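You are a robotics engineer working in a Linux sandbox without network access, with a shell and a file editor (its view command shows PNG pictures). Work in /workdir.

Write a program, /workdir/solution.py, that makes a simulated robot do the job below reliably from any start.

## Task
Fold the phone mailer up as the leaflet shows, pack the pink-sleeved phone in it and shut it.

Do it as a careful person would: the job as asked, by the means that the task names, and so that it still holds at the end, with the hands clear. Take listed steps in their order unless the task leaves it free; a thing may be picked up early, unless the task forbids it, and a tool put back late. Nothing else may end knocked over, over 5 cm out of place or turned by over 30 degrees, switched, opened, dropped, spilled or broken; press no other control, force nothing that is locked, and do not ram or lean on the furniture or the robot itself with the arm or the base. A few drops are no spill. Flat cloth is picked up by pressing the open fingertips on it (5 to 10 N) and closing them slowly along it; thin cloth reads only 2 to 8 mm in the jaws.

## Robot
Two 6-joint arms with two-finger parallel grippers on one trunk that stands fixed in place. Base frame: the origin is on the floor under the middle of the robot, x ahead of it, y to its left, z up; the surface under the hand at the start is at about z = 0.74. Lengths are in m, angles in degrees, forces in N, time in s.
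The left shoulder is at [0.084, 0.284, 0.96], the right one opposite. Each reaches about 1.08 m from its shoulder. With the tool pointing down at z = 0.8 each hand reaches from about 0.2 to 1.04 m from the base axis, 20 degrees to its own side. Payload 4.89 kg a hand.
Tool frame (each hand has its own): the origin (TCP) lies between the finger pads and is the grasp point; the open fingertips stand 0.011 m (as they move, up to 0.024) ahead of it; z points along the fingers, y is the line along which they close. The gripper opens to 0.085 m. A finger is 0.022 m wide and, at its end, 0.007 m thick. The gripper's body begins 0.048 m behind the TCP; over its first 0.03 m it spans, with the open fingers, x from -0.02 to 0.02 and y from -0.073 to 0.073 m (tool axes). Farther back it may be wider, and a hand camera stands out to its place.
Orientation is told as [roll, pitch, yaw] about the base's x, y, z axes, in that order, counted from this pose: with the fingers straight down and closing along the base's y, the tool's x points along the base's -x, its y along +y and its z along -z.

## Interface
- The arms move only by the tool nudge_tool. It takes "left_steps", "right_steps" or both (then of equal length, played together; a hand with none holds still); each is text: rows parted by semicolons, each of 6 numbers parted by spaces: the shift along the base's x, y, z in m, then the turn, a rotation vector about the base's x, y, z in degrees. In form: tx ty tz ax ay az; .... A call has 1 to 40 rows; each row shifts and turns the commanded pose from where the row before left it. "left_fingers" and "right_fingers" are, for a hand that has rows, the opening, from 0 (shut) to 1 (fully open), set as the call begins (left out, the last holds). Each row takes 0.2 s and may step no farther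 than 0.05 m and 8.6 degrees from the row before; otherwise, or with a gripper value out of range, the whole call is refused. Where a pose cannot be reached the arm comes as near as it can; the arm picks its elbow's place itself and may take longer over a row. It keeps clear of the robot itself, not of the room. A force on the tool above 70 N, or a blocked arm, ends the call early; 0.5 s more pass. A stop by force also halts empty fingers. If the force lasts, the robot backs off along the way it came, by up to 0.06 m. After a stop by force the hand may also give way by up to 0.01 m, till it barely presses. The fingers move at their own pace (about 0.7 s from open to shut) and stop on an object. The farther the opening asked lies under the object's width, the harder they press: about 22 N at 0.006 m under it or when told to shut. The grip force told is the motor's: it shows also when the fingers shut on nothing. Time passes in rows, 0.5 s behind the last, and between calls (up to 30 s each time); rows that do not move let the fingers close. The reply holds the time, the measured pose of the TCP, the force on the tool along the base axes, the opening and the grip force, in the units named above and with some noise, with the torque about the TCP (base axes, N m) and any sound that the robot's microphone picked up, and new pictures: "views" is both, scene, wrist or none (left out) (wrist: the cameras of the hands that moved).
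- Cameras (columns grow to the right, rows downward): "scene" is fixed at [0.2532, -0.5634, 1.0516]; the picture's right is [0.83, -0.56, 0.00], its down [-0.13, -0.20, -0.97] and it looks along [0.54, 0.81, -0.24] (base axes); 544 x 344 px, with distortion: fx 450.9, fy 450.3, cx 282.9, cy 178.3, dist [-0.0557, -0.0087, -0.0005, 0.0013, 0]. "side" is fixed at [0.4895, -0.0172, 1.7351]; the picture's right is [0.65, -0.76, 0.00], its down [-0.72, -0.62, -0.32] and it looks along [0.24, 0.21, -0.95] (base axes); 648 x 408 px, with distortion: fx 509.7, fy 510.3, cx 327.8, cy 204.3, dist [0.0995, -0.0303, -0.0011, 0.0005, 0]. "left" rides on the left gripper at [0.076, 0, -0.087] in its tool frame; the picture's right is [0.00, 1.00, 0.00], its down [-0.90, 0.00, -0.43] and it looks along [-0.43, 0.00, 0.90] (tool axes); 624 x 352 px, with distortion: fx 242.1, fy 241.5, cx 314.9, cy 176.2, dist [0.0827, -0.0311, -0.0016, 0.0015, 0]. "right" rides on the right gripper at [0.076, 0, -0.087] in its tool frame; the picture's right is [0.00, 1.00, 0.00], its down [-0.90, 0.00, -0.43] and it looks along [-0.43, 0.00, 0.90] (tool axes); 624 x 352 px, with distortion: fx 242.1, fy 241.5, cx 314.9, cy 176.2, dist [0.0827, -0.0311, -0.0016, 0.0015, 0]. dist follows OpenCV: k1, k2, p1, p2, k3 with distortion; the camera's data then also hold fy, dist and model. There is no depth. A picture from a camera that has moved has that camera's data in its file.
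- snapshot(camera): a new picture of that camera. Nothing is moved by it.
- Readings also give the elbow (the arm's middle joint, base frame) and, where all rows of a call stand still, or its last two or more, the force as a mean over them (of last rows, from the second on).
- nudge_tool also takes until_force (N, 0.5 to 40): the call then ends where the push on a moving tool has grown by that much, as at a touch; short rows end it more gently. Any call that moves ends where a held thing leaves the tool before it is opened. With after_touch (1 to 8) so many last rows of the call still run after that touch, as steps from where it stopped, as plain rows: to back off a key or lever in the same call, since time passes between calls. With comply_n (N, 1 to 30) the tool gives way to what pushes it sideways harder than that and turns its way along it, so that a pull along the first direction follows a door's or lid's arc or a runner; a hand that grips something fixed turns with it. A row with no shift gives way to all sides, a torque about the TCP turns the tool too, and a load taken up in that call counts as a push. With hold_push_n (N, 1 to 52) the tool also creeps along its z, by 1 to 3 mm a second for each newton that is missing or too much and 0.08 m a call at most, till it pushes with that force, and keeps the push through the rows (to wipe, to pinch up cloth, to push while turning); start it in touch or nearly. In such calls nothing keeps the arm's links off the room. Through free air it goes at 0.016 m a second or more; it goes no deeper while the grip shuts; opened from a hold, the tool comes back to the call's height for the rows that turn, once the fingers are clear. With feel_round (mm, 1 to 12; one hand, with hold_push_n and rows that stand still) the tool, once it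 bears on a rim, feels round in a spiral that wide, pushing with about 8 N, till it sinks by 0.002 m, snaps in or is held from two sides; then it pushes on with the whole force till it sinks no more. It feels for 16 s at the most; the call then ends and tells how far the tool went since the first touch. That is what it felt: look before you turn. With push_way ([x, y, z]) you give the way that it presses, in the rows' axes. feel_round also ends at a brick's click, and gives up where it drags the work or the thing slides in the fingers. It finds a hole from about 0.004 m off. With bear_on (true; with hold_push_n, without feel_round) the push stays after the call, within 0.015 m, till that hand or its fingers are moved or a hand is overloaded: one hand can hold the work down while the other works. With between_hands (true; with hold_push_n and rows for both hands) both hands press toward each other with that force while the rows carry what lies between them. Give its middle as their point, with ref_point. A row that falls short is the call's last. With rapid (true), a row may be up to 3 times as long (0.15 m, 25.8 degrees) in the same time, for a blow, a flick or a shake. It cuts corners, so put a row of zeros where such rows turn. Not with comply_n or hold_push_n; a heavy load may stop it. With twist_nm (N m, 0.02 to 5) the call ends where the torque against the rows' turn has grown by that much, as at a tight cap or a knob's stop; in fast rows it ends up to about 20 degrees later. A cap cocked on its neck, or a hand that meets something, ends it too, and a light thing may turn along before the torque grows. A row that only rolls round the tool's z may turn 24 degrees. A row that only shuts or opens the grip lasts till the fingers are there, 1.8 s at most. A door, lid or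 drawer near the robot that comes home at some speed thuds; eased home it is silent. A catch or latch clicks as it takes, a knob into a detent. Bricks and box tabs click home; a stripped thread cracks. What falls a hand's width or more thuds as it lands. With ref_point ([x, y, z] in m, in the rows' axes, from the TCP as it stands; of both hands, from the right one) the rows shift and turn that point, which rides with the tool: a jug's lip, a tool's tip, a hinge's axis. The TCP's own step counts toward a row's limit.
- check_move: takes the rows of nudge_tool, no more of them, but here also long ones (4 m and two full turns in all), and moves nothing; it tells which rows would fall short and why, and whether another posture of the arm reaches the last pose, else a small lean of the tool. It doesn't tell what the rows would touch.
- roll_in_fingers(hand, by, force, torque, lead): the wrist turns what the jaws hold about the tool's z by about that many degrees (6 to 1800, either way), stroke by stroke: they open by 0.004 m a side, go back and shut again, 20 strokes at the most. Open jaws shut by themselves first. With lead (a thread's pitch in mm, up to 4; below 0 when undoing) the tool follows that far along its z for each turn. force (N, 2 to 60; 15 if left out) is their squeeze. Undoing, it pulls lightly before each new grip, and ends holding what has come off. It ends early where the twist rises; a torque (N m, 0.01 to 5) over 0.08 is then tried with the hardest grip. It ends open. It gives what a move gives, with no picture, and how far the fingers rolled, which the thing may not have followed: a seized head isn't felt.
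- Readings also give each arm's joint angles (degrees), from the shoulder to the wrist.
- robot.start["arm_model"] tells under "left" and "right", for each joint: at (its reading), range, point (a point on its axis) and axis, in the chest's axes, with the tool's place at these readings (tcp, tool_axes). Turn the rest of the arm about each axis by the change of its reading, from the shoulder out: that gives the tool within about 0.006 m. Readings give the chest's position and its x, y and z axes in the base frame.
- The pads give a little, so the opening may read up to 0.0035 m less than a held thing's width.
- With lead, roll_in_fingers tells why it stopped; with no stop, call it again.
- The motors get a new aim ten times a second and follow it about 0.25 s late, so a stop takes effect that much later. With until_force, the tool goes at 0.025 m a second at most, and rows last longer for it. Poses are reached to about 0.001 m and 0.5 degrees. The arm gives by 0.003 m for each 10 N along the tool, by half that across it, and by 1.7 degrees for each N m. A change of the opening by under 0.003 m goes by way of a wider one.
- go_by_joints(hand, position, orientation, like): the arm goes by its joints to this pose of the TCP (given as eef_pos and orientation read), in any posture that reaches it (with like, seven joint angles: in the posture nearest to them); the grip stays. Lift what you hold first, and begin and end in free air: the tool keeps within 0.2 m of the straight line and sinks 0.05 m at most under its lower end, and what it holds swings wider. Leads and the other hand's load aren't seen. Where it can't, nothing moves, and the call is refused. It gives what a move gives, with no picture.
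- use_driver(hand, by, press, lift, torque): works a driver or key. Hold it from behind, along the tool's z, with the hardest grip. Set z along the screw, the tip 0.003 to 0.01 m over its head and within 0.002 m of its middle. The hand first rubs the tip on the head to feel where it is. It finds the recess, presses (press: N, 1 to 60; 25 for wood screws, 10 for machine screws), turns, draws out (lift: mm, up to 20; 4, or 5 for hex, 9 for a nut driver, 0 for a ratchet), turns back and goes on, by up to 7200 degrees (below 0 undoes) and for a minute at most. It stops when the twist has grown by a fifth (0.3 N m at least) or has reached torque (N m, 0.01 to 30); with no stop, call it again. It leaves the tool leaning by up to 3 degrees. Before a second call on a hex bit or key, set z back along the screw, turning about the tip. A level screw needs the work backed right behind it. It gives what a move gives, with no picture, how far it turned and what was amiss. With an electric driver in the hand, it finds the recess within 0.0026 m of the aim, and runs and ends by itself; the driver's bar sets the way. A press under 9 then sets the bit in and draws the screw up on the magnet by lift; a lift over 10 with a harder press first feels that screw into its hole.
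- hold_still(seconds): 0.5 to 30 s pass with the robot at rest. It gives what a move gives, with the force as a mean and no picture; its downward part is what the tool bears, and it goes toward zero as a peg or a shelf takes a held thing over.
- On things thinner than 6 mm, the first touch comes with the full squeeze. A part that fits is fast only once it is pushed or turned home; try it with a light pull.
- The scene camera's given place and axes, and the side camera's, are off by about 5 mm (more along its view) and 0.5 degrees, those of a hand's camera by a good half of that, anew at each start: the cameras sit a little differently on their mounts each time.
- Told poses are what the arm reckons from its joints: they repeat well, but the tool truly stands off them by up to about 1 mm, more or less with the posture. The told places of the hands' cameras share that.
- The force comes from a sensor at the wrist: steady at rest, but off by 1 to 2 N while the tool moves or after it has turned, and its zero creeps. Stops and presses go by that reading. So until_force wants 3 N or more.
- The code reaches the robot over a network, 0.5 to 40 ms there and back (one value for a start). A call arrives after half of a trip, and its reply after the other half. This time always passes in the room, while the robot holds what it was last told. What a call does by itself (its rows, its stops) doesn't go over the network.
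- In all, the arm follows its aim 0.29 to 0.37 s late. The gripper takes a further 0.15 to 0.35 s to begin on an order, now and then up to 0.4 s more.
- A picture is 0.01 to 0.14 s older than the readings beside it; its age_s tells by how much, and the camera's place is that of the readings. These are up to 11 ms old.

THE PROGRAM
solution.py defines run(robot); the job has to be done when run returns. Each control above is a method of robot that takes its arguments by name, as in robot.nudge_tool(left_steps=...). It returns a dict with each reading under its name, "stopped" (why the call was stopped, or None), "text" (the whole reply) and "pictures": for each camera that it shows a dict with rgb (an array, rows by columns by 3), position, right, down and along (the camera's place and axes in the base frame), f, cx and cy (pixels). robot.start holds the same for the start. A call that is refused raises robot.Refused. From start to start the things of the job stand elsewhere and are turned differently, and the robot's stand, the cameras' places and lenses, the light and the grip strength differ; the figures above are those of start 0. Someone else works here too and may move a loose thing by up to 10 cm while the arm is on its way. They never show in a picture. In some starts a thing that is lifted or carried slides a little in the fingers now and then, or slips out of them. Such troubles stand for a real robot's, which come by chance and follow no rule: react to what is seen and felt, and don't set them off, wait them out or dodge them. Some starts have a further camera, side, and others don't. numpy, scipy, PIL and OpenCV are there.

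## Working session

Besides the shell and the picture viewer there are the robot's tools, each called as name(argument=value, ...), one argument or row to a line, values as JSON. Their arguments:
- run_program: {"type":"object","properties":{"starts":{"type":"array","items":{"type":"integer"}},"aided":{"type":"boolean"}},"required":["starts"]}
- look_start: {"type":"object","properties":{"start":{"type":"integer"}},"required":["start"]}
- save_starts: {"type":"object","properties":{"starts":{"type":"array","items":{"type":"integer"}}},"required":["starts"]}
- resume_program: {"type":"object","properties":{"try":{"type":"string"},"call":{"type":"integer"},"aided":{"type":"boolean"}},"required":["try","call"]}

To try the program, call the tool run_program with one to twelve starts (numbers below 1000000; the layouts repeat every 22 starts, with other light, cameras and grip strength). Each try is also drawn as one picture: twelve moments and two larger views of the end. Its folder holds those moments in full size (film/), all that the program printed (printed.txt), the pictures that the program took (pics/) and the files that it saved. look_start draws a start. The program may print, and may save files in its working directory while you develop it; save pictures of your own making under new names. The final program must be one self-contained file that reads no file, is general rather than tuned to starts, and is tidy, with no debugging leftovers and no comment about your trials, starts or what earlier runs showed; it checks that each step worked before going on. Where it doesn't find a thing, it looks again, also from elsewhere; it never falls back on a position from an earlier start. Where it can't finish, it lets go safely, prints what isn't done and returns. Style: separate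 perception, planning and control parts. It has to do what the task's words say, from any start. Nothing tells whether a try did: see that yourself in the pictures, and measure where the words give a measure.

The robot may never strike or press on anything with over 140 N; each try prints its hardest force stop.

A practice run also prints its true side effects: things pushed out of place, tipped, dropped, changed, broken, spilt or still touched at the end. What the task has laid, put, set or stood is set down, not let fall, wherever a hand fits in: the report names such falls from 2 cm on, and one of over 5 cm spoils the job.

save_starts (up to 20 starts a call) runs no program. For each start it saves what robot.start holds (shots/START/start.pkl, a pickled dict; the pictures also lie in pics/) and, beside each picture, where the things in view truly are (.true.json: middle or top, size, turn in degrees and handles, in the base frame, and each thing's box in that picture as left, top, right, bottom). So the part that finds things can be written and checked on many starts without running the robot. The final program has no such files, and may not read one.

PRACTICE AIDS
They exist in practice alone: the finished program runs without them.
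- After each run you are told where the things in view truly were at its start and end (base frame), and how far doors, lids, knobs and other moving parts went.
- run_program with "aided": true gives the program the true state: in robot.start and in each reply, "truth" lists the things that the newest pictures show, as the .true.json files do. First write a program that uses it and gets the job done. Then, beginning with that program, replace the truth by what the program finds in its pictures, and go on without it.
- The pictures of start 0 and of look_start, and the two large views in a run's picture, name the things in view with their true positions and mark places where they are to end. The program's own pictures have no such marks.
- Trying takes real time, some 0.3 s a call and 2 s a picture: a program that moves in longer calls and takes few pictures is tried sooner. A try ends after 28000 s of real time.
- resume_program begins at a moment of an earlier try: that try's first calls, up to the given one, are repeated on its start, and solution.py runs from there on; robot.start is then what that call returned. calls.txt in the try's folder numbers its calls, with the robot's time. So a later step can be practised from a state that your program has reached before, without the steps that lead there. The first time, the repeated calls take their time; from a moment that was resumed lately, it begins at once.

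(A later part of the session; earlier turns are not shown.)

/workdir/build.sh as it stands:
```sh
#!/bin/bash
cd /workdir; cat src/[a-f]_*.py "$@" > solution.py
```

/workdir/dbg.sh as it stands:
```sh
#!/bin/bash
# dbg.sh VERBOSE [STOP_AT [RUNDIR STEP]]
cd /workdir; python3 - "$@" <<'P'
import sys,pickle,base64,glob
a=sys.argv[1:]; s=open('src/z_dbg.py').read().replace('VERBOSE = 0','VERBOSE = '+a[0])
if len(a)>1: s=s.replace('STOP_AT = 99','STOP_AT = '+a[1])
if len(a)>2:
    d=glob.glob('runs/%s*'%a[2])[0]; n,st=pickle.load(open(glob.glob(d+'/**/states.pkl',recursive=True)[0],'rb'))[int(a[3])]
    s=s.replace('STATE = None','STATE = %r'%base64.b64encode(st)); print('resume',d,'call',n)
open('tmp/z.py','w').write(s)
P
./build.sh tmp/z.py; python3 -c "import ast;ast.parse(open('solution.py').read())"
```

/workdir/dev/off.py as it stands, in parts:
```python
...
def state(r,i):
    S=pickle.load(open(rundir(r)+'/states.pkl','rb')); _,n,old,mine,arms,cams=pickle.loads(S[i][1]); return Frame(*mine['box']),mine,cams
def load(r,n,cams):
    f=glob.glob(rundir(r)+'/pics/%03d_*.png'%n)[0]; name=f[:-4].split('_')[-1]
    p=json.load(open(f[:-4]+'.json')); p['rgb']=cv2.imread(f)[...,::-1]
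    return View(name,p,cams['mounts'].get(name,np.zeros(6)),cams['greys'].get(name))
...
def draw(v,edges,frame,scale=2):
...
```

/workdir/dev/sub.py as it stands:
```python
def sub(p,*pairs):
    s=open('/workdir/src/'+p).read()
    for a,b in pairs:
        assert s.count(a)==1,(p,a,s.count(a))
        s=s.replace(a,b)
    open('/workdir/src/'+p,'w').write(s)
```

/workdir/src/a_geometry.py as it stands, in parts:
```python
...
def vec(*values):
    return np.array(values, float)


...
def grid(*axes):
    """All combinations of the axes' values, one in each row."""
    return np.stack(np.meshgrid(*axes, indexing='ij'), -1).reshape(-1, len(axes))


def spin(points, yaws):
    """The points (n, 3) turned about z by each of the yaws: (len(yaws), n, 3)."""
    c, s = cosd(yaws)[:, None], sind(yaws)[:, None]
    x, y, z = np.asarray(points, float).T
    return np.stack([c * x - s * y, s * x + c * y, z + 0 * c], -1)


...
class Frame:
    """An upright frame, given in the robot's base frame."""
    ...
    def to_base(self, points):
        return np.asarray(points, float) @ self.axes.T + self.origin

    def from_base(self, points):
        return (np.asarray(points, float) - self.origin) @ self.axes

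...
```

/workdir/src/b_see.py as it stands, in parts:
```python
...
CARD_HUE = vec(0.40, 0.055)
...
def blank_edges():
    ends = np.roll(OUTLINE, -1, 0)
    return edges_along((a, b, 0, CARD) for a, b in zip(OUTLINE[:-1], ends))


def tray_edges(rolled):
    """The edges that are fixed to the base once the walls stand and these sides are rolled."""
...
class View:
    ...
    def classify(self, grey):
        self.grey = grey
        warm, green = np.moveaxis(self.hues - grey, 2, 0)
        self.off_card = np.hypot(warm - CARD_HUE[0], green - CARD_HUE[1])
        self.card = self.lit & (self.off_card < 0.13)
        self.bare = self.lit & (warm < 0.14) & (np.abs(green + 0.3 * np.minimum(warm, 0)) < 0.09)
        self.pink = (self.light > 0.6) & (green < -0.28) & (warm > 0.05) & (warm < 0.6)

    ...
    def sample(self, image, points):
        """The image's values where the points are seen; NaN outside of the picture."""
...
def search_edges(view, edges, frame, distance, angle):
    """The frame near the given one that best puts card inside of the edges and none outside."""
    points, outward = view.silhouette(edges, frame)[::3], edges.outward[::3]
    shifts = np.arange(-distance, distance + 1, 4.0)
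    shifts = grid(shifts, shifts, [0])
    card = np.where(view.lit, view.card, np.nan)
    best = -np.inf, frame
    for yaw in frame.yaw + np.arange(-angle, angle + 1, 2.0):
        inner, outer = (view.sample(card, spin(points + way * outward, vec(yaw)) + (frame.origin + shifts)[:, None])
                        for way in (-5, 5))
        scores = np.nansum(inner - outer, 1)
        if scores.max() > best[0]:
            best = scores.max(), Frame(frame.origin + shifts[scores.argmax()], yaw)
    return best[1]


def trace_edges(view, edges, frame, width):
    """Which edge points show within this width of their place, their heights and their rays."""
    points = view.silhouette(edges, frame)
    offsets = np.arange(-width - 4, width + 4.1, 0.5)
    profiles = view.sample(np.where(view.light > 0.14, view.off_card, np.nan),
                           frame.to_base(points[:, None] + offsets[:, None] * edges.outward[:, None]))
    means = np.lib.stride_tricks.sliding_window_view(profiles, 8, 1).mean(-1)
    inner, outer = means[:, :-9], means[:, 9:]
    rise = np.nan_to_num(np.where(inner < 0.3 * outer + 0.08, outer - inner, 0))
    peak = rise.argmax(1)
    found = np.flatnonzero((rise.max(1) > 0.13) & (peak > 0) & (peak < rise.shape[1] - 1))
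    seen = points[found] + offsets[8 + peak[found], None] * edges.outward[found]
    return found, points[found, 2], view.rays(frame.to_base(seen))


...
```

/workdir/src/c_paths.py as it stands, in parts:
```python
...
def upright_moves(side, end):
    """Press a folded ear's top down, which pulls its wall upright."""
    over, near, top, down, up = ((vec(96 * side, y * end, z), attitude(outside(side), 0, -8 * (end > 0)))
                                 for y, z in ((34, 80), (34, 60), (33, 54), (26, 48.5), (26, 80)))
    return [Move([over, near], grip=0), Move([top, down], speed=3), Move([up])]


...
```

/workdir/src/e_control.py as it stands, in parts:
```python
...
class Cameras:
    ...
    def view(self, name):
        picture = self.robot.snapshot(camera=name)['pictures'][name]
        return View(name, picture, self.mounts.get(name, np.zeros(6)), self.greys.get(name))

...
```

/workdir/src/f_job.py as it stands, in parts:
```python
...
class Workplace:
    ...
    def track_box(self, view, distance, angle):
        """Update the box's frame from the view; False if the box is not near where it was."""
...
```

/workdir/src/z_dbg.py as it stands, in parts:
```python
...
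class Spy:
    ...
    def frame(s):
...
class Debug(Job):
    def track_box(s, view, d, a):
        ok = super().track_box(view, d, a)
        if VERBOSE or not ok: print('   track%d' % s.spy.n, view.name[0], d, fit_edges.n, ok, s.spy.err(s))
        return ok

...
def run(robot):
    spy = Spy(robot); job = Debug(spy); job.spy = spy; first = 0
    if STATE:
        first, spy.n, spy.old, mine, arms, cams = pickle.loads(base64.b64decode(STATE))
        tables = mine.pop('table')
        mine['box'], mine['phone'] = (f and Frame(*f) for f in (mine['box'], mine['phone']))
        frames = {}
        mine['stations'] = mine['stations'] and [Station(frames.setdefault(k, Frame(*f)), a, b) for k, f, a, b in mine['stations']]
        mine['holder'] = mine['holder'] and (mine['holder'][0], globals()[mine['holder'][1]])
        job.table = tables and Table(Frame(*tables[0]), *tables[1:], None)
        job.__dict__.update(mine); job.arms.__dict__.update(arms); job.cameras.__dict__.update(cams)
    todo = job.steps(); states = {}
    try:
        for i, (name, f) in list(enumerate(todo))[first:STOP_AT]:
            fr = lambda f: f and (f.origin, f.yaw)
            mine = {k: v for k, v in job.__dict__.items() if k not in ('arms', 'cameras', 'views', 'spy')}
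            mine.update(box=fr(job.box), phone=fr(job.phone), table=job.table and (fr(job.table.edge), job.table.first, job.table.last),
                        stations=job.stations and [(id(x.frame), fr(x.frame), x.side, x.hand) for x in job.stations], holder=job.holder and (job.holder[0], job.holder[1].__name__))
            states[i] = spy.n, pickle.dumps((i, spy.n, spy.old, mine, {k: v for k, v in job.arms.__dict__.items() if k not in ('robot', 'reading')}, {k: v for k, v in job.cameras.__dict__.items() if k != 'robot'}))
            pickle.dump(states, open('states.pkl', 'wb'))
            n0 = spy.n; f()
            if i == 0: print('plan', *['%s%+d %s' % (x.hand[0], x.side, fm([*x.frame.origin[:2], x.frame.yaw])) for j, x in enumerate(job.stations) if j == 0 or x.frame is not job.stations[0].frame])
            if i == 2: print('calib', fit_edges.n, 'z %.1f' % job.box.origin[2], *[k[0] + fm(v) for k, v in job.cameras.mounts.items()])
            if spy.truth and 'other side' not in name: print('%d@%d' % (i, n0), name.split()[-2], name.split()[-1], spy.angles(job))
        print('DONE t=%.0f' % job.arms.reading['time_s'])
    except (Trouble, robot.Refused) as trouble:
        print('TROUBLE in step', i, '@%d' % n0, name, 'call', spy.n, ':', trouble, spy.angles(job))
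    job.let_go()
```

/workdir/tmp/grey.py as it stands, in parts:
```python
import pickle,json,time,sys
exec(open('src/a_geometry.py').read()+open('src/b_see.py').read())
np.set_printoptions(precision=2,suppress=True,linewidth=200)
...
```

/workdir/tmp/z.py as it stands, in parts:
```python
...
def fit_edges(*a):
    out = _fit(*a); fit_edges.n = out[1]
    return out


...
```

run_program(
  starts=[22,23],
  aided=true,
)

```text
start 22: the program ran to its end; ended at 842 s after 473 calls; force stops 0; side effects: none; picture: runs/041_start22/film.png
truly, at the start (base frame, m): phone mailer middle [0.734, 0.03, 0.741], turned -112.0 degrees; pink-sleeved phone middle [0.656, 0.398, 0.75], turned -143.0 degrees; phone mailer inside top [0.737, 0.029, 0.743], turned -112.0 degrees; phone mailer right front ear middle [0.609, -0.055, 0.741], turned to -0.0 degrees (shut 90.0, open 0.0); phone mailer right inner wall middle [0.663, -0.145, 0.741], turned to 0.0 degrees (shut 90.0, open 0.0); phone mailer right wall top middle [0.674, -0.118, 0.741], turned to 0.0 degrees (shut 90.0, open 0.0); phone mailer right outer wall middle [0.685, -0.09, 0.741], turned to -0.0 degrees (shut 90.0, open 0.0); phone mailer right back ear middle [0.765, -0.118, 0.741], turned to 0.0 degrees (shut 90.0, open 0.0); phone mailer front wall middle [0.654, 0.062, 0.741], turned to 0.0 degrees (shut 90.0, open 0.0); phone mailer back wall middle [0.813, -0.002, 0.741], turned to -0.0 degrees (shut 90.0, open 0.0); phone mailer right lid wing middle [0.851, -0.137, 0.741], turned to 0.0 degrees (shut 90.0, open 0.0); phone mailer left front ear middle [0.702, 0.178, 0.741], turned to -0.0 degrees (shut 90.0, open 0.0); phone mailer lid middle [0.891, -0.033, 0.741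], turned to -0.0 degrees (shut 90.0, open 0.0); phone mailer left inner wall middle [0.804, 0.206, 0.741], turned to 0.0 degrees (shut 90.0, open 0.0); phone mailer left outer wall middle [0.782, 0.151, 0.741], turned to -0.0 degrees (shut 90.0, open 0.0); phone mailer left wall top middle [0.793, 0.179, 0.741], turned to 0.0 degrees (shut 90.0, open 0.0)
truly, at the end (base frame, m): phone mailer middle [0.655, 0.034, 0.741], turned -103.0 degrees; pink-sleeved phone middle [0.644, 0.018, 0.753], turned 170.0 degrees; phone mailer inside top [0.659, 0.033, 0.743], turned -103.0 degrees; phone mailer front wall middle [0.598, 0.048, 0.768], turned to 90.4 degrees (shut 90.0, open 0.0); phone mailer right wall top middle [0.632, -0.063, 0.795], turned to 87.6 degrees (shut 90.0, open 0.0); phone mailer left wall top middle [0.678, 0.132, 0.795], turned to 87.0 degrees (shut 90.0, open 0.0); phone mailer right outer wall middle [0.631, -0.067, 0.768], turned to 89.5 degrees (shut 90.0, open 0.0); phone mailer right inner wall middle [0.633, -0.06, 0.769], turned to 91.6 degrees (shut 90.0, open 0.0); phone mailer right lid wing middle [0.701, -0.068, 0.856], turned to 100.3 degrees (shut 90.0, open 0.0); phone mailer left inner wall middle [0.677, 0.128, 0.769], turned to 92.2 degrees (shut 90.0, open 0.0); phone mailer left outer wall middle [0.679, 0.135, 0.768], turned to 89.5 degrees (shut 90.0, open 0.0); phone mailer right back ear middle [0.665, -0.071, 0.768], turned to 89.9 degrees (shut 90.0, open 0.0); phone mailer left lid wing middle [0.741, 0.104, 0.856], turned to 101.1 degrees (shut 90.0, open 0.0); phone mailer tuck flap middle [0.752, 0.011, 0.921], turned to 42.6 degrees (shut 90.0, open 0.0); phone mailer lid middle [0.737, 0.015, 0.847], turned to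 -21.2 degrees (shut 90.0, open 0.0); phone mailer back wall middle [0.714, 0.02, 0.768], turned to 87.4 degrees (shut 90.0, open 0.0)
truly, parts that move: phone mailer right front ear turns from 90 (shut) to 0 (open) degrees: -0 at the start, -54.6 to 165.7 on the way, 90.1 at the end; phone mailer right inner wall turns from 90 (shut) to 0 (open) degrees: 0 at the start, 0 to 107.3 on the way, 91.6 at the end; phone mailer right wall top turns from 90 (shut) to 0 (open) degrees: 0 at the start, -0.1 to 98 on the way, 87.6 at the end; phone mailer right outer wall turns from 90 (shut) to 0 (open) degrees: -0 at the start, -0.1 to 91.2 on the way, 89.5 at the end; phone mailer right back ear turns from 90 (shut) to 0 (open) degrees: 0 at the start, -50.2 to 159.1 on the way, 89.9 at the end; phone mailer front wall turns from 90 (shut) to 0 (open) degrees: 0 at the start, 0 to 153.4 on the way, 90.4 at the end; phone mailer back wall turns from 90 (shut) to 0 (open) degrees: -0 at the start, -0 to 153.4 on the way, 87.4 at the end; phone mailer right lid wing turns from 90 (shut) to 0 (open) degrees: 0 at the start, 0 to 172 on the way, 100.3 at the end
plan r+1 (649.0 39.7 260.2)
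0@0 the phone err(3.4 -3.5 -0.2) 
1@11 make room err(3.4 -3.5 -0.2) 
   !!20 stopped in row 2 (right hand): the held thing left the tool; 
   !!33 stopped in row 2 (right hand): the held thing left the tool; 
calib [96, 69, 60, 117, 107, 112, 112, 100] z 739.9 l(1.4 0.8 0.4 0.2 -0.2 0.0) r(-0.2 0.3 -1.3 0.5 0.1 -0.6)
2@12 within reach err(0.9 -1.2 0.0) 
3@87 back wall err(0.1 0.1 1.2) BW=88 LBE=-30 L=-24 RBE=-27
4@131 front wall err(1.3 -1.4 -0.3) FW=92 LFE=-30 RFE=-30
5@160 two ears err(0.5 -0.8 -0.4) BW=87 FW=90 RBE=95 RFE=99
7@197 two ears err(0.4 -1.2 -0.1) LBE=95 LFE=98
   !!279 heard: click, click
8@229 side wall err(1.1 -1.5 0.1) LBE=90 LFE=90 LIW=92 LOW=90 LWT=87
   !!330 heard: click, click
10@285 side wall err(-0.2 -0.4 -0.4) RBE=90 RFE=90 RIW=92 ROW=90 RWT=88
11@333 the lid err(-1.0 -0.1 -0.1) L=-21 RLW=101
13@353 the lid err(14.3 -4.1 3.2) BW=91 LLW=101
14@383 tuck flap err(14.7 -3.8 2.5) BW=88 TF=43
   phone left True (652.4 398.5 739.9) (-3.6 0.5 -0.1)
   in box (0.2 -5.6 3.0) 0.5
15@391 the phone err(14.5 -1.0 2.4) 
   pin False (104.4 -4.0 18.2) (0.1 0.0 -0.2)
   pin False (105.8 -4.7 17.8) (0.0 0.0 -0.4)
TROUBLE in step 16 @412 shut the lid call 468 : the box could not be held err(11.4 -0.5 -0.4)

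start 23: the program ran to its end; ended at 463 s after 251 calls; force stops 0; side effects: none; picture: runs/041_start23/film.png
truly, at the start (base frame, m): phone mailer middle [0.759, 0.046, 0.741], turned -129.0 degrees; pink-sleeved phone middle [0.74, 0.314, 0.75], turned 128.0 degrees; phone mailer inside top [0.762, 0.044, 0.743], turned -129.0 degrees; phone mailer right inner wall middle [0.64, -0.101, 0.741], turned to 0.0 degrees (shut 90.0, open 0.0); phone mailer right wall top middle [0.659, -0.078, 0.741], turned to 0.0 degrees (shut 90.0, open 0.0); phone mailer right outer wall middle [0.677, -0.055, 0.741], turned to -0.0 degrees (shut 90.0, open 0.0); phone mailer right front ear middle [0.615, 0.002, 0.741], turned to -0.0 degrees (shut 90.0, open 0.0); phone mailer right back ear middle [0.745, -0.105, 0.741], turned to 0.0 degrees (shut 90.0, open 0.0); phone mailer left front ear middle [0.773, 0.197, 0.741], turned to -0.0 degrees (shut 90.0, open 0.0); phone mailer front wall middle [0.693, 0.1, 0.741], turned to 0.0 degrees (shut 90.0, open 0.0); phone mailer right lid wing middle [0.822, -0.148, 0.741], turned to 0.0 degrees (shut 90.0, open 0.0); phone mailer back wall middle [0.826, -0.008, 0.741], turned to -0.0 degrees (shut 90.0, open 0.0); phone mailer left outer wall middle [0.841, 0.147, 0.741], turned to -0.0 degrees (shut 90.0, open 0.0); phone mailer left wall top middle [0.86, 0.17, 0.741], turned to 0.0 degrees (shut 90.0, open 0.0)
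truly, at the end (base frame, m): phone mailer middle [0.681, -0.049, 0.741], turned -91.0 degrees; pink-sleeved phone middle [0.74, 0.314, 0.75], turned 128.0 degrees; phone mailer inside top [0.685, -0.049, 0.743], turned -91.0 degrees; phone mailer right front ear middle [0.646, -0.145, 0.767], turned to 98.2 degrees (shut 90.0, open 0.0); phone mailer left front ear middle [0.609, 0.073, 0.767], turned to -32.0 degrees (shut 90.0, open 0.0); phone mailer front wall middle [0.622, -0.049, 0.768], turned to 89.9 degrees (shut 90.0, open 0.0); phone mailer right wall top middle [0.679, -0.209, 0.742], turned to 0.0 degrees (shut 90.0, open 0.0); phone mailer right inner wall middle [0.679, -0.238, 0.742], turned to -0.0 degrees (shut 90.0, open 0.0); phone mailer right outer wall middle [0.679, -0.179, 0.742], turned to 0.0 degrees (shut 90.0, open 0.0); phone mailer right back ear middle [0.715, -0.146, 0.769], turned to 97.1 degrees (shut 90.0, open 0.0); phone mailer left inner wall middle [0.682, 0.14, 0.742], turned to -0.0 degrees (shut 90.0, open 0.0); phone mailer right lid wing middle [0.772, -0.161, 0.846], turned to 1.1 degrees (shut 90.0, open 0.0); phone mailer left wall top middle [0.682, 0.111, 0.742], turned to 0.2 degrees (shut 90.0, open 0.0); phone mailer left outer wall middle [0.682, 0.081, 0.742], turned to 0.1 degrees (shut 90.0, open 0.0); phone mailer lid middle [0.772, -0.05, 0.844], turned to -24.7 degrees (shut 90.0, open 0.0); phone mailer left lid wing middle [0.774, 0.061, 0.846], turned to 0.0 degrees (shut 90.0, open 0.0)
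truly, parts that move: phone mailer right inner wall turns from 90 (shut) to 0 (open) degrees: 0 at the start, 0 to 0 on the way, -0 at the end; phone mailer right wall top turns from 90 (shut) to 0 (open) degrees: 0 at the start, 0 to 0.1 on the way, 0 at the end; phone mailer right outer wall turns from 90 (shut) to 0 (open) degrees: -0 at the start, -0 to 0.1 on the way, 0 at the end; phone mailer right front ear turns from 90 (shut) to 0 (open) degrees: -0 at the start, -58 to 164.8 on the way, 98.2 at the end; phone mailer right back ear turns from 90 (shut) to 0 (open) degrees: 0 at the start, -51.4 to 163.2 on the way, 97.1 at the end; phone mailer left front ear turns from 90 (shut) to 0 (open) degrees: -0 at the start, -58 to 0.1 on the way, -32 at the end; phone mailer front wall turns from 90 (shut) to 0 (open) degrees: 0 at the start, -0.7 to 154.5 on the way, 89.9 at the end; phone mailer right lid wing turns from 90 (shut) to 0 (open) degrees: 0 at the start, 0 to 7.2 on the way, 1.1 at the end
plan r+1 (676.5 -49.6 269.7)
0@0 the phone err(-1.7 0.0 0.3) 
1@11 make room err(-1.7 0.0 0.3) 
   !!20 stopped in row 2 (right hand): the held thing left the tool; 
calib [123, 115, 105, 115, 107, 111, 112, 118] z 739.7 l(-0.4 -1.6 -2.1 0.2 0.2 -0.3) r(1.4 -1.8 5.2 -0.1 -0.2 -0.2)
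2@12 within reach err(-1.2 -1.0 -0.1) 
3@73 back wall err(-1.6 -0.2 1.0) BW=88 LBE=-30 L=-25 RBE=-28
4@102 front wall err(-1.2 -1.6 -0.3) FW=92 LFE=-32 RFE=-32
   ear not felt 1 err(-1.5 -0.7 -0.1) BW=86 FW=84 RBE=96 RFE=98
   ear not felt -1 err(-1.5 -0.7 -0.1) FW=90
5@131 two ears err(-1.7 -0.7 -0.1) 
TROUBLE in step 7 @188 fold in two ears call 246 : the box could not be held err(-1.6 -8.3 -2.1)
```

```bash
cd /workdir; ls runs/041_start22/pics/*.png | xargs -n1 basename | tr '\n' ' '; echo; grep -n "snapshot" runs/041_start22/calls.txt | cut -c1-60 | tail -32; ls runs/041_start23/pics/*.png | xargs -n1 basename | tr '\n' ' '; grep -n "snapshot" runs/041_start23/calls.txt | cut -c1-60 | tail -12
```

```text
000_left.png 000_right.png 000_scene.png 000_side.png 001_left.png 002_right.png 003_scene.png 008_left.png 012_left.png 013_side.png 014_side.png 030_right.png 046_right.png 060_right.png 065_left.png 069_left.png 072_left.png 076_left.png 088_right.png 092_right.png 095_right.png 099_right.png 106_side.png 110_right.png 125_right.png 129_right.png 138_right.png 158_side.png 165_right.png 175_right.png 191_side.png 197_right.png 207_right.png 230_side.png 237_left.png 247_left.png 268_side.png 325_side.png 333_right.png 342_right.png 379_side.png 397_side.png 405_left.png 414_left.png 432_side.png 440_side.png 448_left.png 461_left.png 462_side.png 466_left.png 476_left.png 482_left.png 496_left.png 510_left.png 520_left.png 521_side.png 
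103:103 140.2 s snapshot
107:107 144.9 s snapshot
115:115 155.3 s snapshot
131:131 207.1 s snapshot
137:137 215.0 s snapshot
146:146 225.5 s snapshot
160:160 270.3 s snapshot
166:166 277.2 s snapshot
175:175 289.1 s snapshot
194:194 350.0 s snapshot
201:201 361.8 s snapshot
210:210 373.5 s snapshot
229:229 432.4 s snapshot
282:282 537.7 s snapshot
289:289 549.4 s snapshot
298:298 561.4 s snapshot
333:333 633.1 s snapshot
350:350 666.8 s snapshot
357:357 678.7 s snapshot
366:366 691.4 s snapshot
383:383 724.6 s snapshot
391:391 739.5 s snapshot
398:398 751.0 s snapshot
411:411 777.7 s snapshot
412:412 777.8 s snapshot
416:416 781.4 s snapshot
425:425 791.2 s snapshot
431:431 796.8 s snapshot
445:445 811.9 s snapshot
459:459 826.8 s snapshot
468:468 835.4 s snapshot
469:469 835.5 s snapshot
000_left.png 000_right.png 000_scene.png 000_side.png 001_left.png 002_right.png 003_scene.png 008_left.png 012_left.png 013_side.png 014_side.png 031_right.png 045_right.png 050_left.png 054_left.png 057_left.png 061_left.png 072_right.png 076_right.png 079_right.png 083_right.png 089_side.png 093_right.png 104_right.png 123_side.png 130_right.png 140_right.png 156_side.png 163_right.png 172_right.png 190_side.png 196_side.png 218_side.png 225_left.png 235_left.png 241_left.png 251_left.png 257_left.png 266_left.png 272_left.png 282_left.png 283_side.png 161:161 314.1 s snapshot
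166:166 319.9 s snapshot
185:185 382.0 s snapshot
192:192 393.9 s snapshot
201:201 406.6 s snapshot
207:207 412.7 s snapshot
216:216 424.0 s snapshot
222:222 430.1 s snapshot
231:231 439.8 s snapshot
237:237 446.0 s snapshot
246:246 455.7 s snapshot
247:247 455.8 s snapshot
```

```bash
cd /workdir; cat > dev/show.py <<'E'
# show.py RUNDIR STATE_STEP pic... : draw tracked tray edges on pictures (frame = state's box, refit)
exec(open('/workdir/dev/off.py').read())
box,mine,cams=state(sys.argv[1],int(sys.argv[2])); I=[]
for n in sys.argv[3:]:
    v=load(sys.argv[1],int(n),cams); e=blank_edges() if mine['flat'] else tray_edges(mine['rolled'])
    s=search_edges(v,e,box,24,8); f,a=fit_edges([v],e,s)
    print(n,'search',box.from_base(s.origin)[:2],round(s.yaw-box.yaw,1),'fit',box.from_base(f.origin)[:2],round(f.yaw-box.yaw,1),a)
    I.append(draw(v,e,f))
cv2.imwrite('tmp/v.png',np.vstack(I))
E
python3 dev/show.py 041_start22 12 405 414; cp tmp/v.png tmp/v1.png; python3 dev/show.py 041_start23 6 225 235 241 251 282; python3 dev/show.py 041_start23 6 225 235
```

```text
405 search [16.5 -0.5] 0.0 fit [15.2 -0.9] -0.3 [21]
414 search [15.6  3.4] 0.0 fit [18.5  2.9] 1.4 [24]
225 search [ 0.1 -4. ] 0.0 fit [ 0.6 -0.8] 0.1 [43]
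235 search [ 0.1 -4. ] 0.0 fit [-0.  -7.4] -2.0 [28]
241 search [ 0.1 -4. ] 0.0 fit [ 0.  -0.7] 0.0 [45]
251 search [ 0.1 -4. ] 0.0 fit [-0.  -7.3] -2.0 [28]
282 search [ 0.1 -4. ] 0.0 fit [-0.3 -7.7] -2.0 [29]
225 search [ 0.1 -4. ] 0.0 fit [ 0.6 -0.8] 0.1 [43]
235 search [ 0.1 -4. ] 0.0 fit [-0.  -7.4] -2.0 [28]
```

View /workdir/tmp/v1.png

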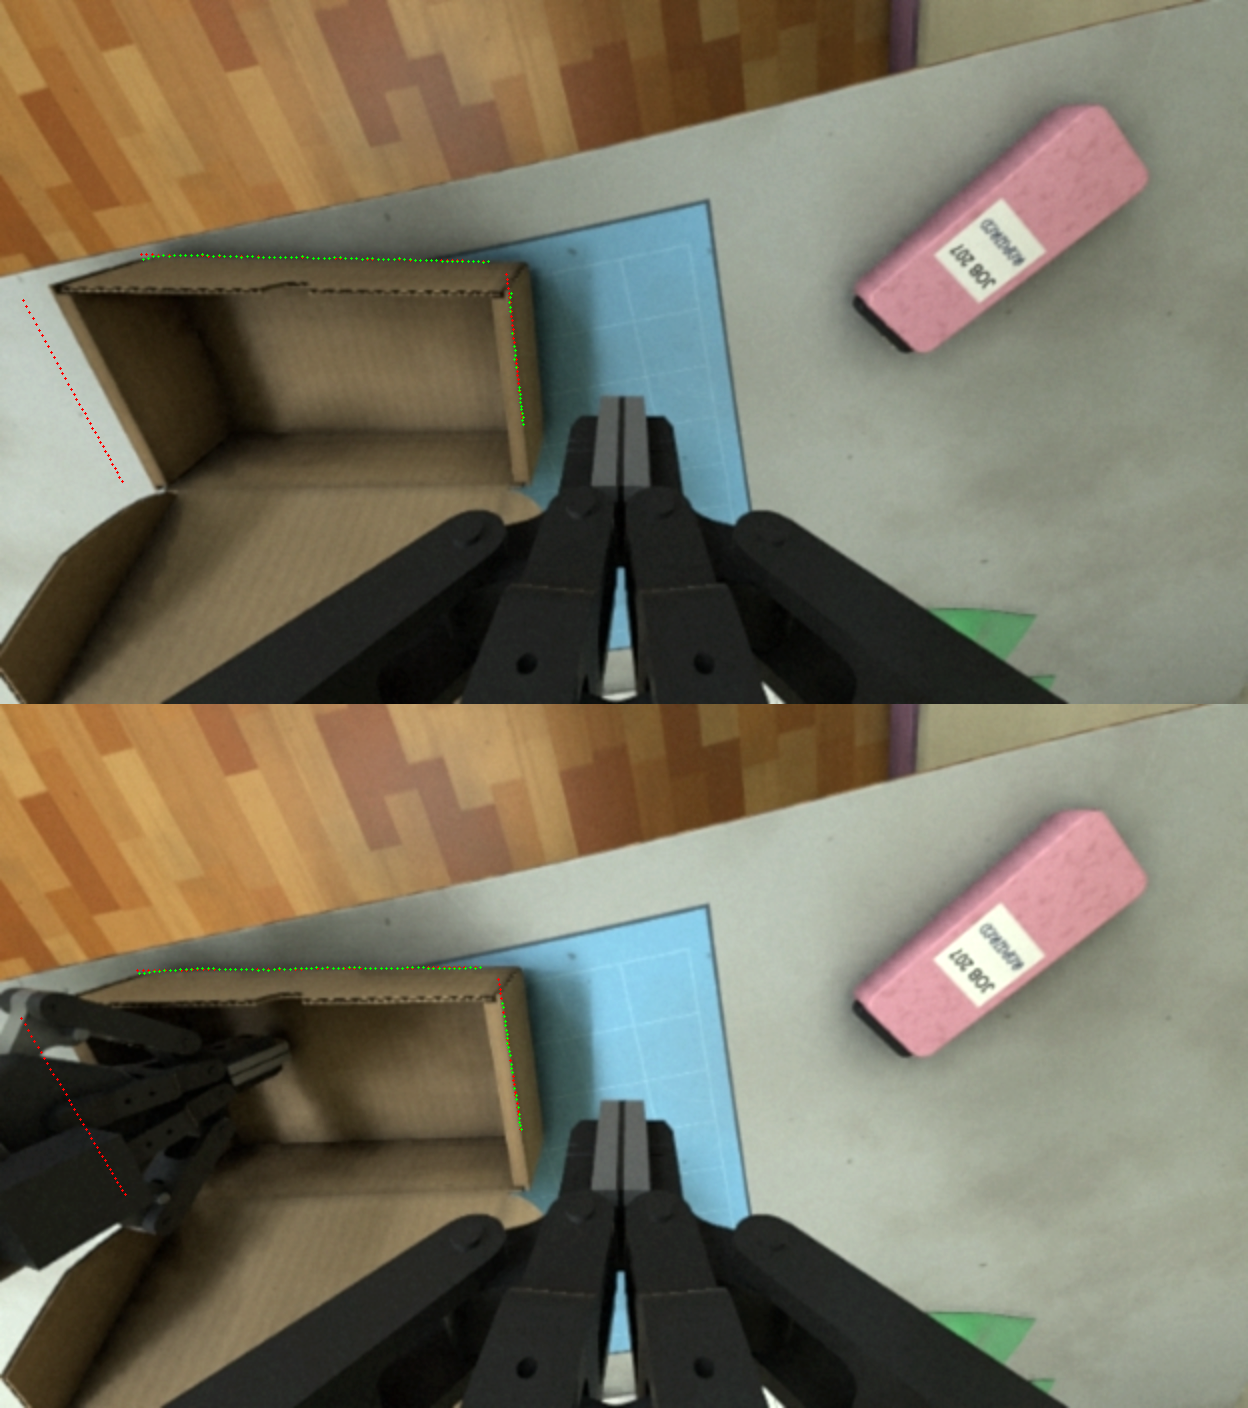

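View /workdir/tmp/v.png

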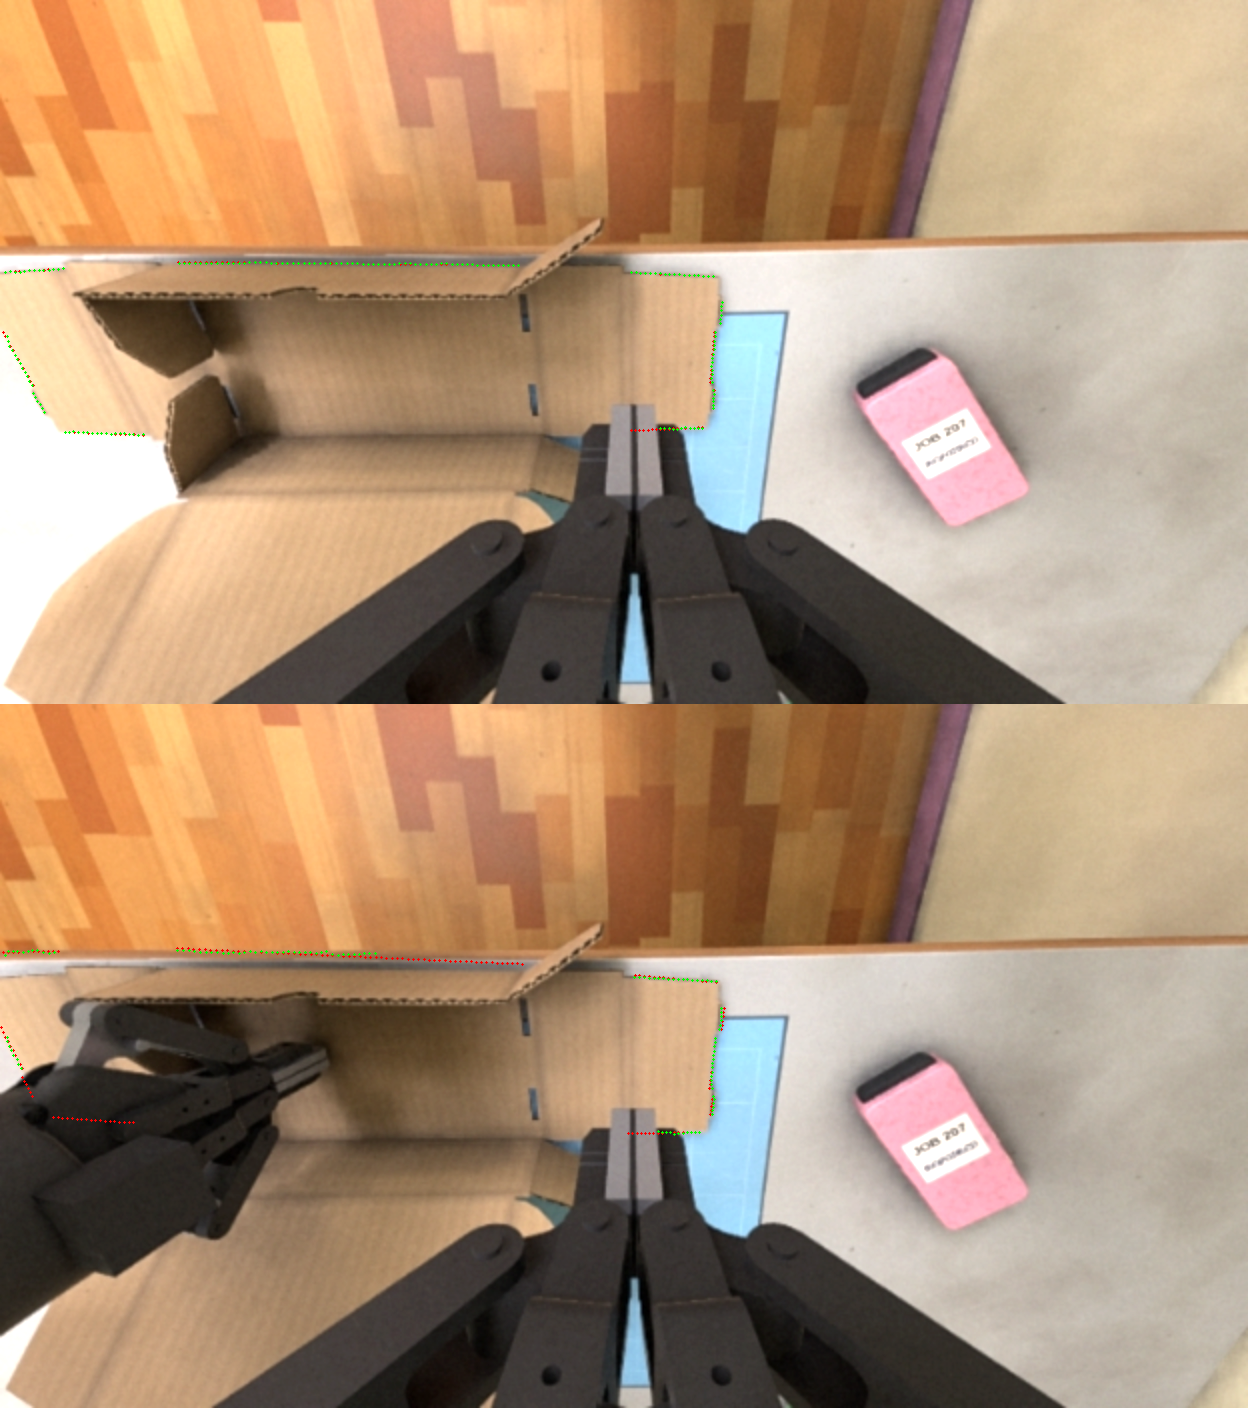

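```bash
cd /workdir; ls runs/041_start22 runs/041_start22/pics | head -24; python3 - <<'E'
exec(open('/workdir/dev/off.py').read())
I=[]
for r,s,n in (('041_start22',12,405),('041_start22',12,414),('041_start23',6,235),('041_start22',9,333)):
    box,mine,cams=state(r,s); v=load(r,n,cams)
    w=v.hues[...,0]-v.grey[0]
    I.append(cv2.applyColorMap(np.clip((w+0.2)/1.2*255,0,255).astype(np.uint8),cv2.COLORMAP_JET))
cv2.imwrite('tmp/v.png',np.vstack([np.hstack(I[:2]),np.hstack(I[2:])]))
E
```

```text
runs/041_start22:
calls.txt
film
film.png
pics
printed.txt
solution.py
states.pkl

runs/041_start22/pics:
000_left.json
000_left.png
000_right.json
000_right.png
000_scene.json
000_scene.png
000_side.json
000_side.png
001_left.json
001_left.png
002_right.json
002_right.png
003_scene.json
003_scene.png
```

View /workdir/tmp/v.png

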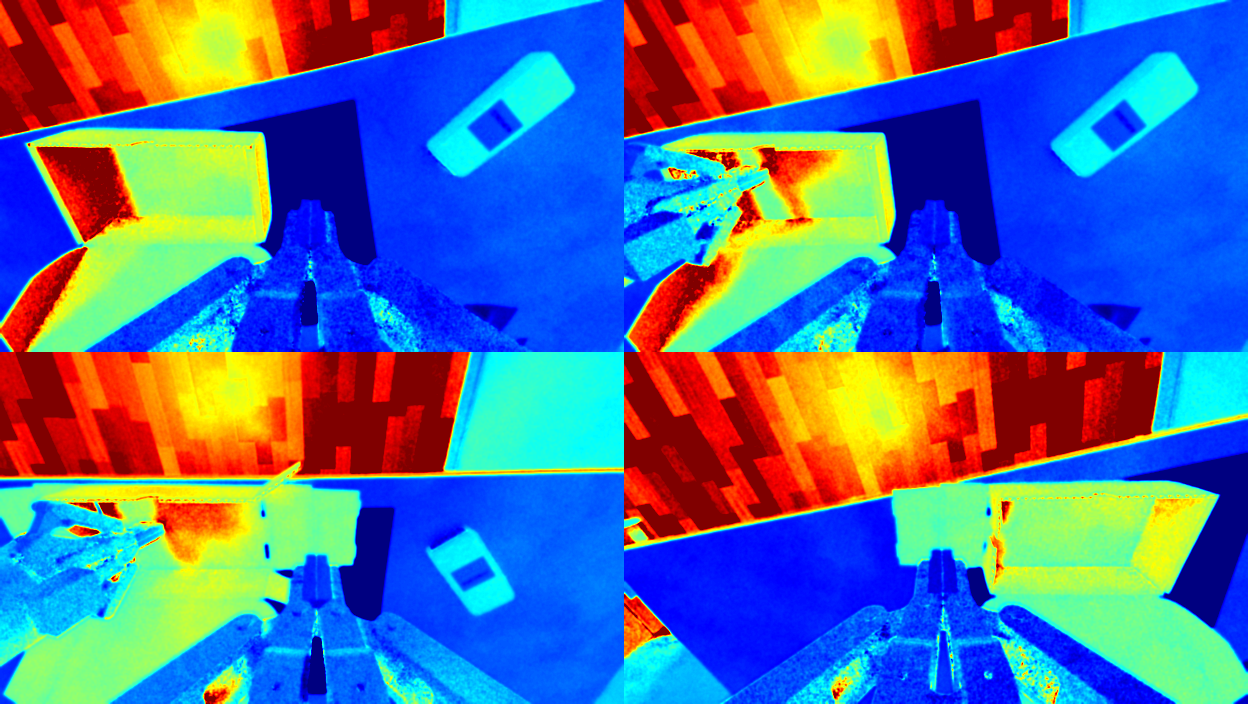

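```bash
cd /workdir; python3 - <<'E'
exec(open('dev/sub.py').read())
sub('b_see.py',
("""        self.off_card = np.hypot(warm - CARD_HUE[0], green - CARD_HUE[1])
        self.card = self.lit & (self.off_card < 0.13)
""","""        self.warmth = np.where(self.light > 0.1, np.clip(warm / CARD_HUE[0], -0.2, 1), np.nan)
        self.card = self.lit & (np.hypot(warm - CARD_HUE[0], green - CARD_HUE[1]) < 0.13)
"""),
("""    card = np.where(view.lit, view.card, np.nan)
    best""","""    best"""),
("""        inner, outer = (view.sample(card, spin(points + way * outward, vec(yaw)) + (frame.origin + shifts)[:, None])
                        for way in (-5, 5))
        scores = np.nansum(inner - outer, 1)
""","""        inner, outer = (view.sample(view.warmth, spin(points + way * outward, vec(yaw)) + origins[:, None])
                        for way in (-4, 4))
        scores = np.nansum(np.clip(inner - outer, 0, 1) ** 2, 1)
"""),
("    shifts = grid(shifts, shifts, [0])\n","    origins = frame.origin + grid(shifts, shifts, [0])\n"),
("Frame(frame.origin + shifts[scores.argmax()], yaw)","Frame(origins[scores.argmax()], yaw)"),
("""    profiles = view.sample(np.where(view.light > 0.14, view.off_card, np.nan),
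                           frame.to_base(points[:, None] + offsets[:, None] * edges.outward[:, None]))
""","""    profiles = view.sample(view.warmth, frame.to_base(points[:, None] + offsets[:, None] * edges.outward[:, None]))
"""),
("""    rise = np.nan_to_num(np.where(inner < 0.3 * outer + 0.08, outer - inner, 0))
    peak = rise.argmax(1)
    found = np.flatnonzero((rise.max(1) > 0.13) & (peak > 0) & (peak < rise.shape[1] - 1))
""","""    fall = np.nan_to_num(np.where(inner > 0.6, inner - outer, 0))
    peak = fall.argmax(1)
    found = np.flatnonzero((fall.max(1) > 0.4) & (peak > 0) & (peak < fall.shape[1] - 1))
"""))
sub('c_paths.py',("(26, 48.5)","(26, 47)"))
sub('f_job.py',("[2] > 2\n","[2] > 2.5\n"))
sub('z_dbg.py',("""        ok = super().track_box(view, d, a)
""","""        fr = lambda f: f and (f.origin, f.yaw)
        case = [view.name, {k: v for k, v in view.picture.items()}, view.mount, view.grey, fr(s.box), s.flat, list(s.rolled), d, a, fr(s.spy.frame())]
        ok = super().track_box(view, d, a)
        pickle.dump(case + [ok, fr(s.box)], open('case%04d.pkl' % (s.spy.n * 4 + (d > 100) + 2 * (d > 30)), 'wb'))
"""))
E
cat > tmp/t1.py <<'E'
exec(open('/workdir/dev/off.py').read())
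for r,L in (('041_start22',[(3,110),(3,125),(4,165),(4,175),(5,197),(5,207),(6,237),(6,247),(9,333),(9,342),(12,405),(12,414),(12,466),(12,476),(12,520)]),('041_start23',[(3,93),(3,104),(4,130),(4,140),(5,163),(5,172),(6,225),(6,235),(6,282)])):
  for s,n in L:
    box,mine,cams=state(r,s); v=load(r,n,cams); e=blank_edges() if mine['flat'] else tray_edges(mine['rolled'])
    t=time.time(); s_=search_edges(v,e,box,24,8); f,a=fit_edges([v],e,s_)
    print(r,s,n,'fit',box.from_base(f.origin)[:2],round(f.yaw-box.yaw,1),a,'%.1f'%(time.time()-t))
E
python3 tmp/t1.py
```

```text
041_start22 3 110 fit [ 0.7 -0.1] 0.1 [72] 0.1
041_start22 3 125 fit [ 3.8 -6.3] 1.2 [112] 0.0
041_start22 4 165 fit [ 1.4 -1.5] -1.2 [31] 0.0
041_start22 4 175 fit [ 1.  -1.3] -1.3 [16] 0.0
041_start22 5 197 fit [0.  0.4] 0.4 [37] 0.0
041_start22 5 207 fit [-0.   1.1] -0.0 [27] 0.0
041_start22 6 237 fit [ 0.3 -0.3] 0.0 [39] 0.0
041_start22 6 247 fit [0.1 0.2] 0.0 [28] 0.0
041_start22 9 333 fit [1.4 1.5] -0.4 [62] 0.0
041_start22 9 342 fit [0.7 1.6] -0.4 [25] 0.0
041_start22 12 405 fit [ 0.4 -0.5] -0.6 [65] 0.0
041_start22 12 414 fit [3.5 2.8] 1.1 [39] 0.0
041_start22 12 466 fit [3.9 4.4] -1.7 [65] 0.0
041_start22 12 476 fit [3.3 4.3] -2.1 [43] 0.0
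041_start22 12 520 fit [3.5 4.1] -2.0 [36] 0.0
041_start23 3 93 fit [ 0.9 -0.1] 0.2 [75] 0.0
041_start23 3 104 fit [1.4 0.7] 0.1 [71] 0.0
041_start23 4 130 fit [ 1.2 -0.7] -0.9 [35] 0.0
041_start23 4 140 fit [ 0.9 -0.6] -1.0 [36] 0.0
041_start23 5 163 fit [0.6 0.9] 0.3 [36] 0.0
041_start23 5 172 fit [0.7 1.2] 0.1 [26] 0.0
041_start23 6 225 fit [ 1.3 -0.6] 0.1 [42] 0.0
041_start23 6 235 fit [ 1.1 -0.2] 0.2 [33] 0.0
041_start23 6 282 fit [ 0.6 -0.3] 0.2 [36] 0.0
```

```bash
cd /workdir; ./dbg.sh 0
```

```text
(no output)
```

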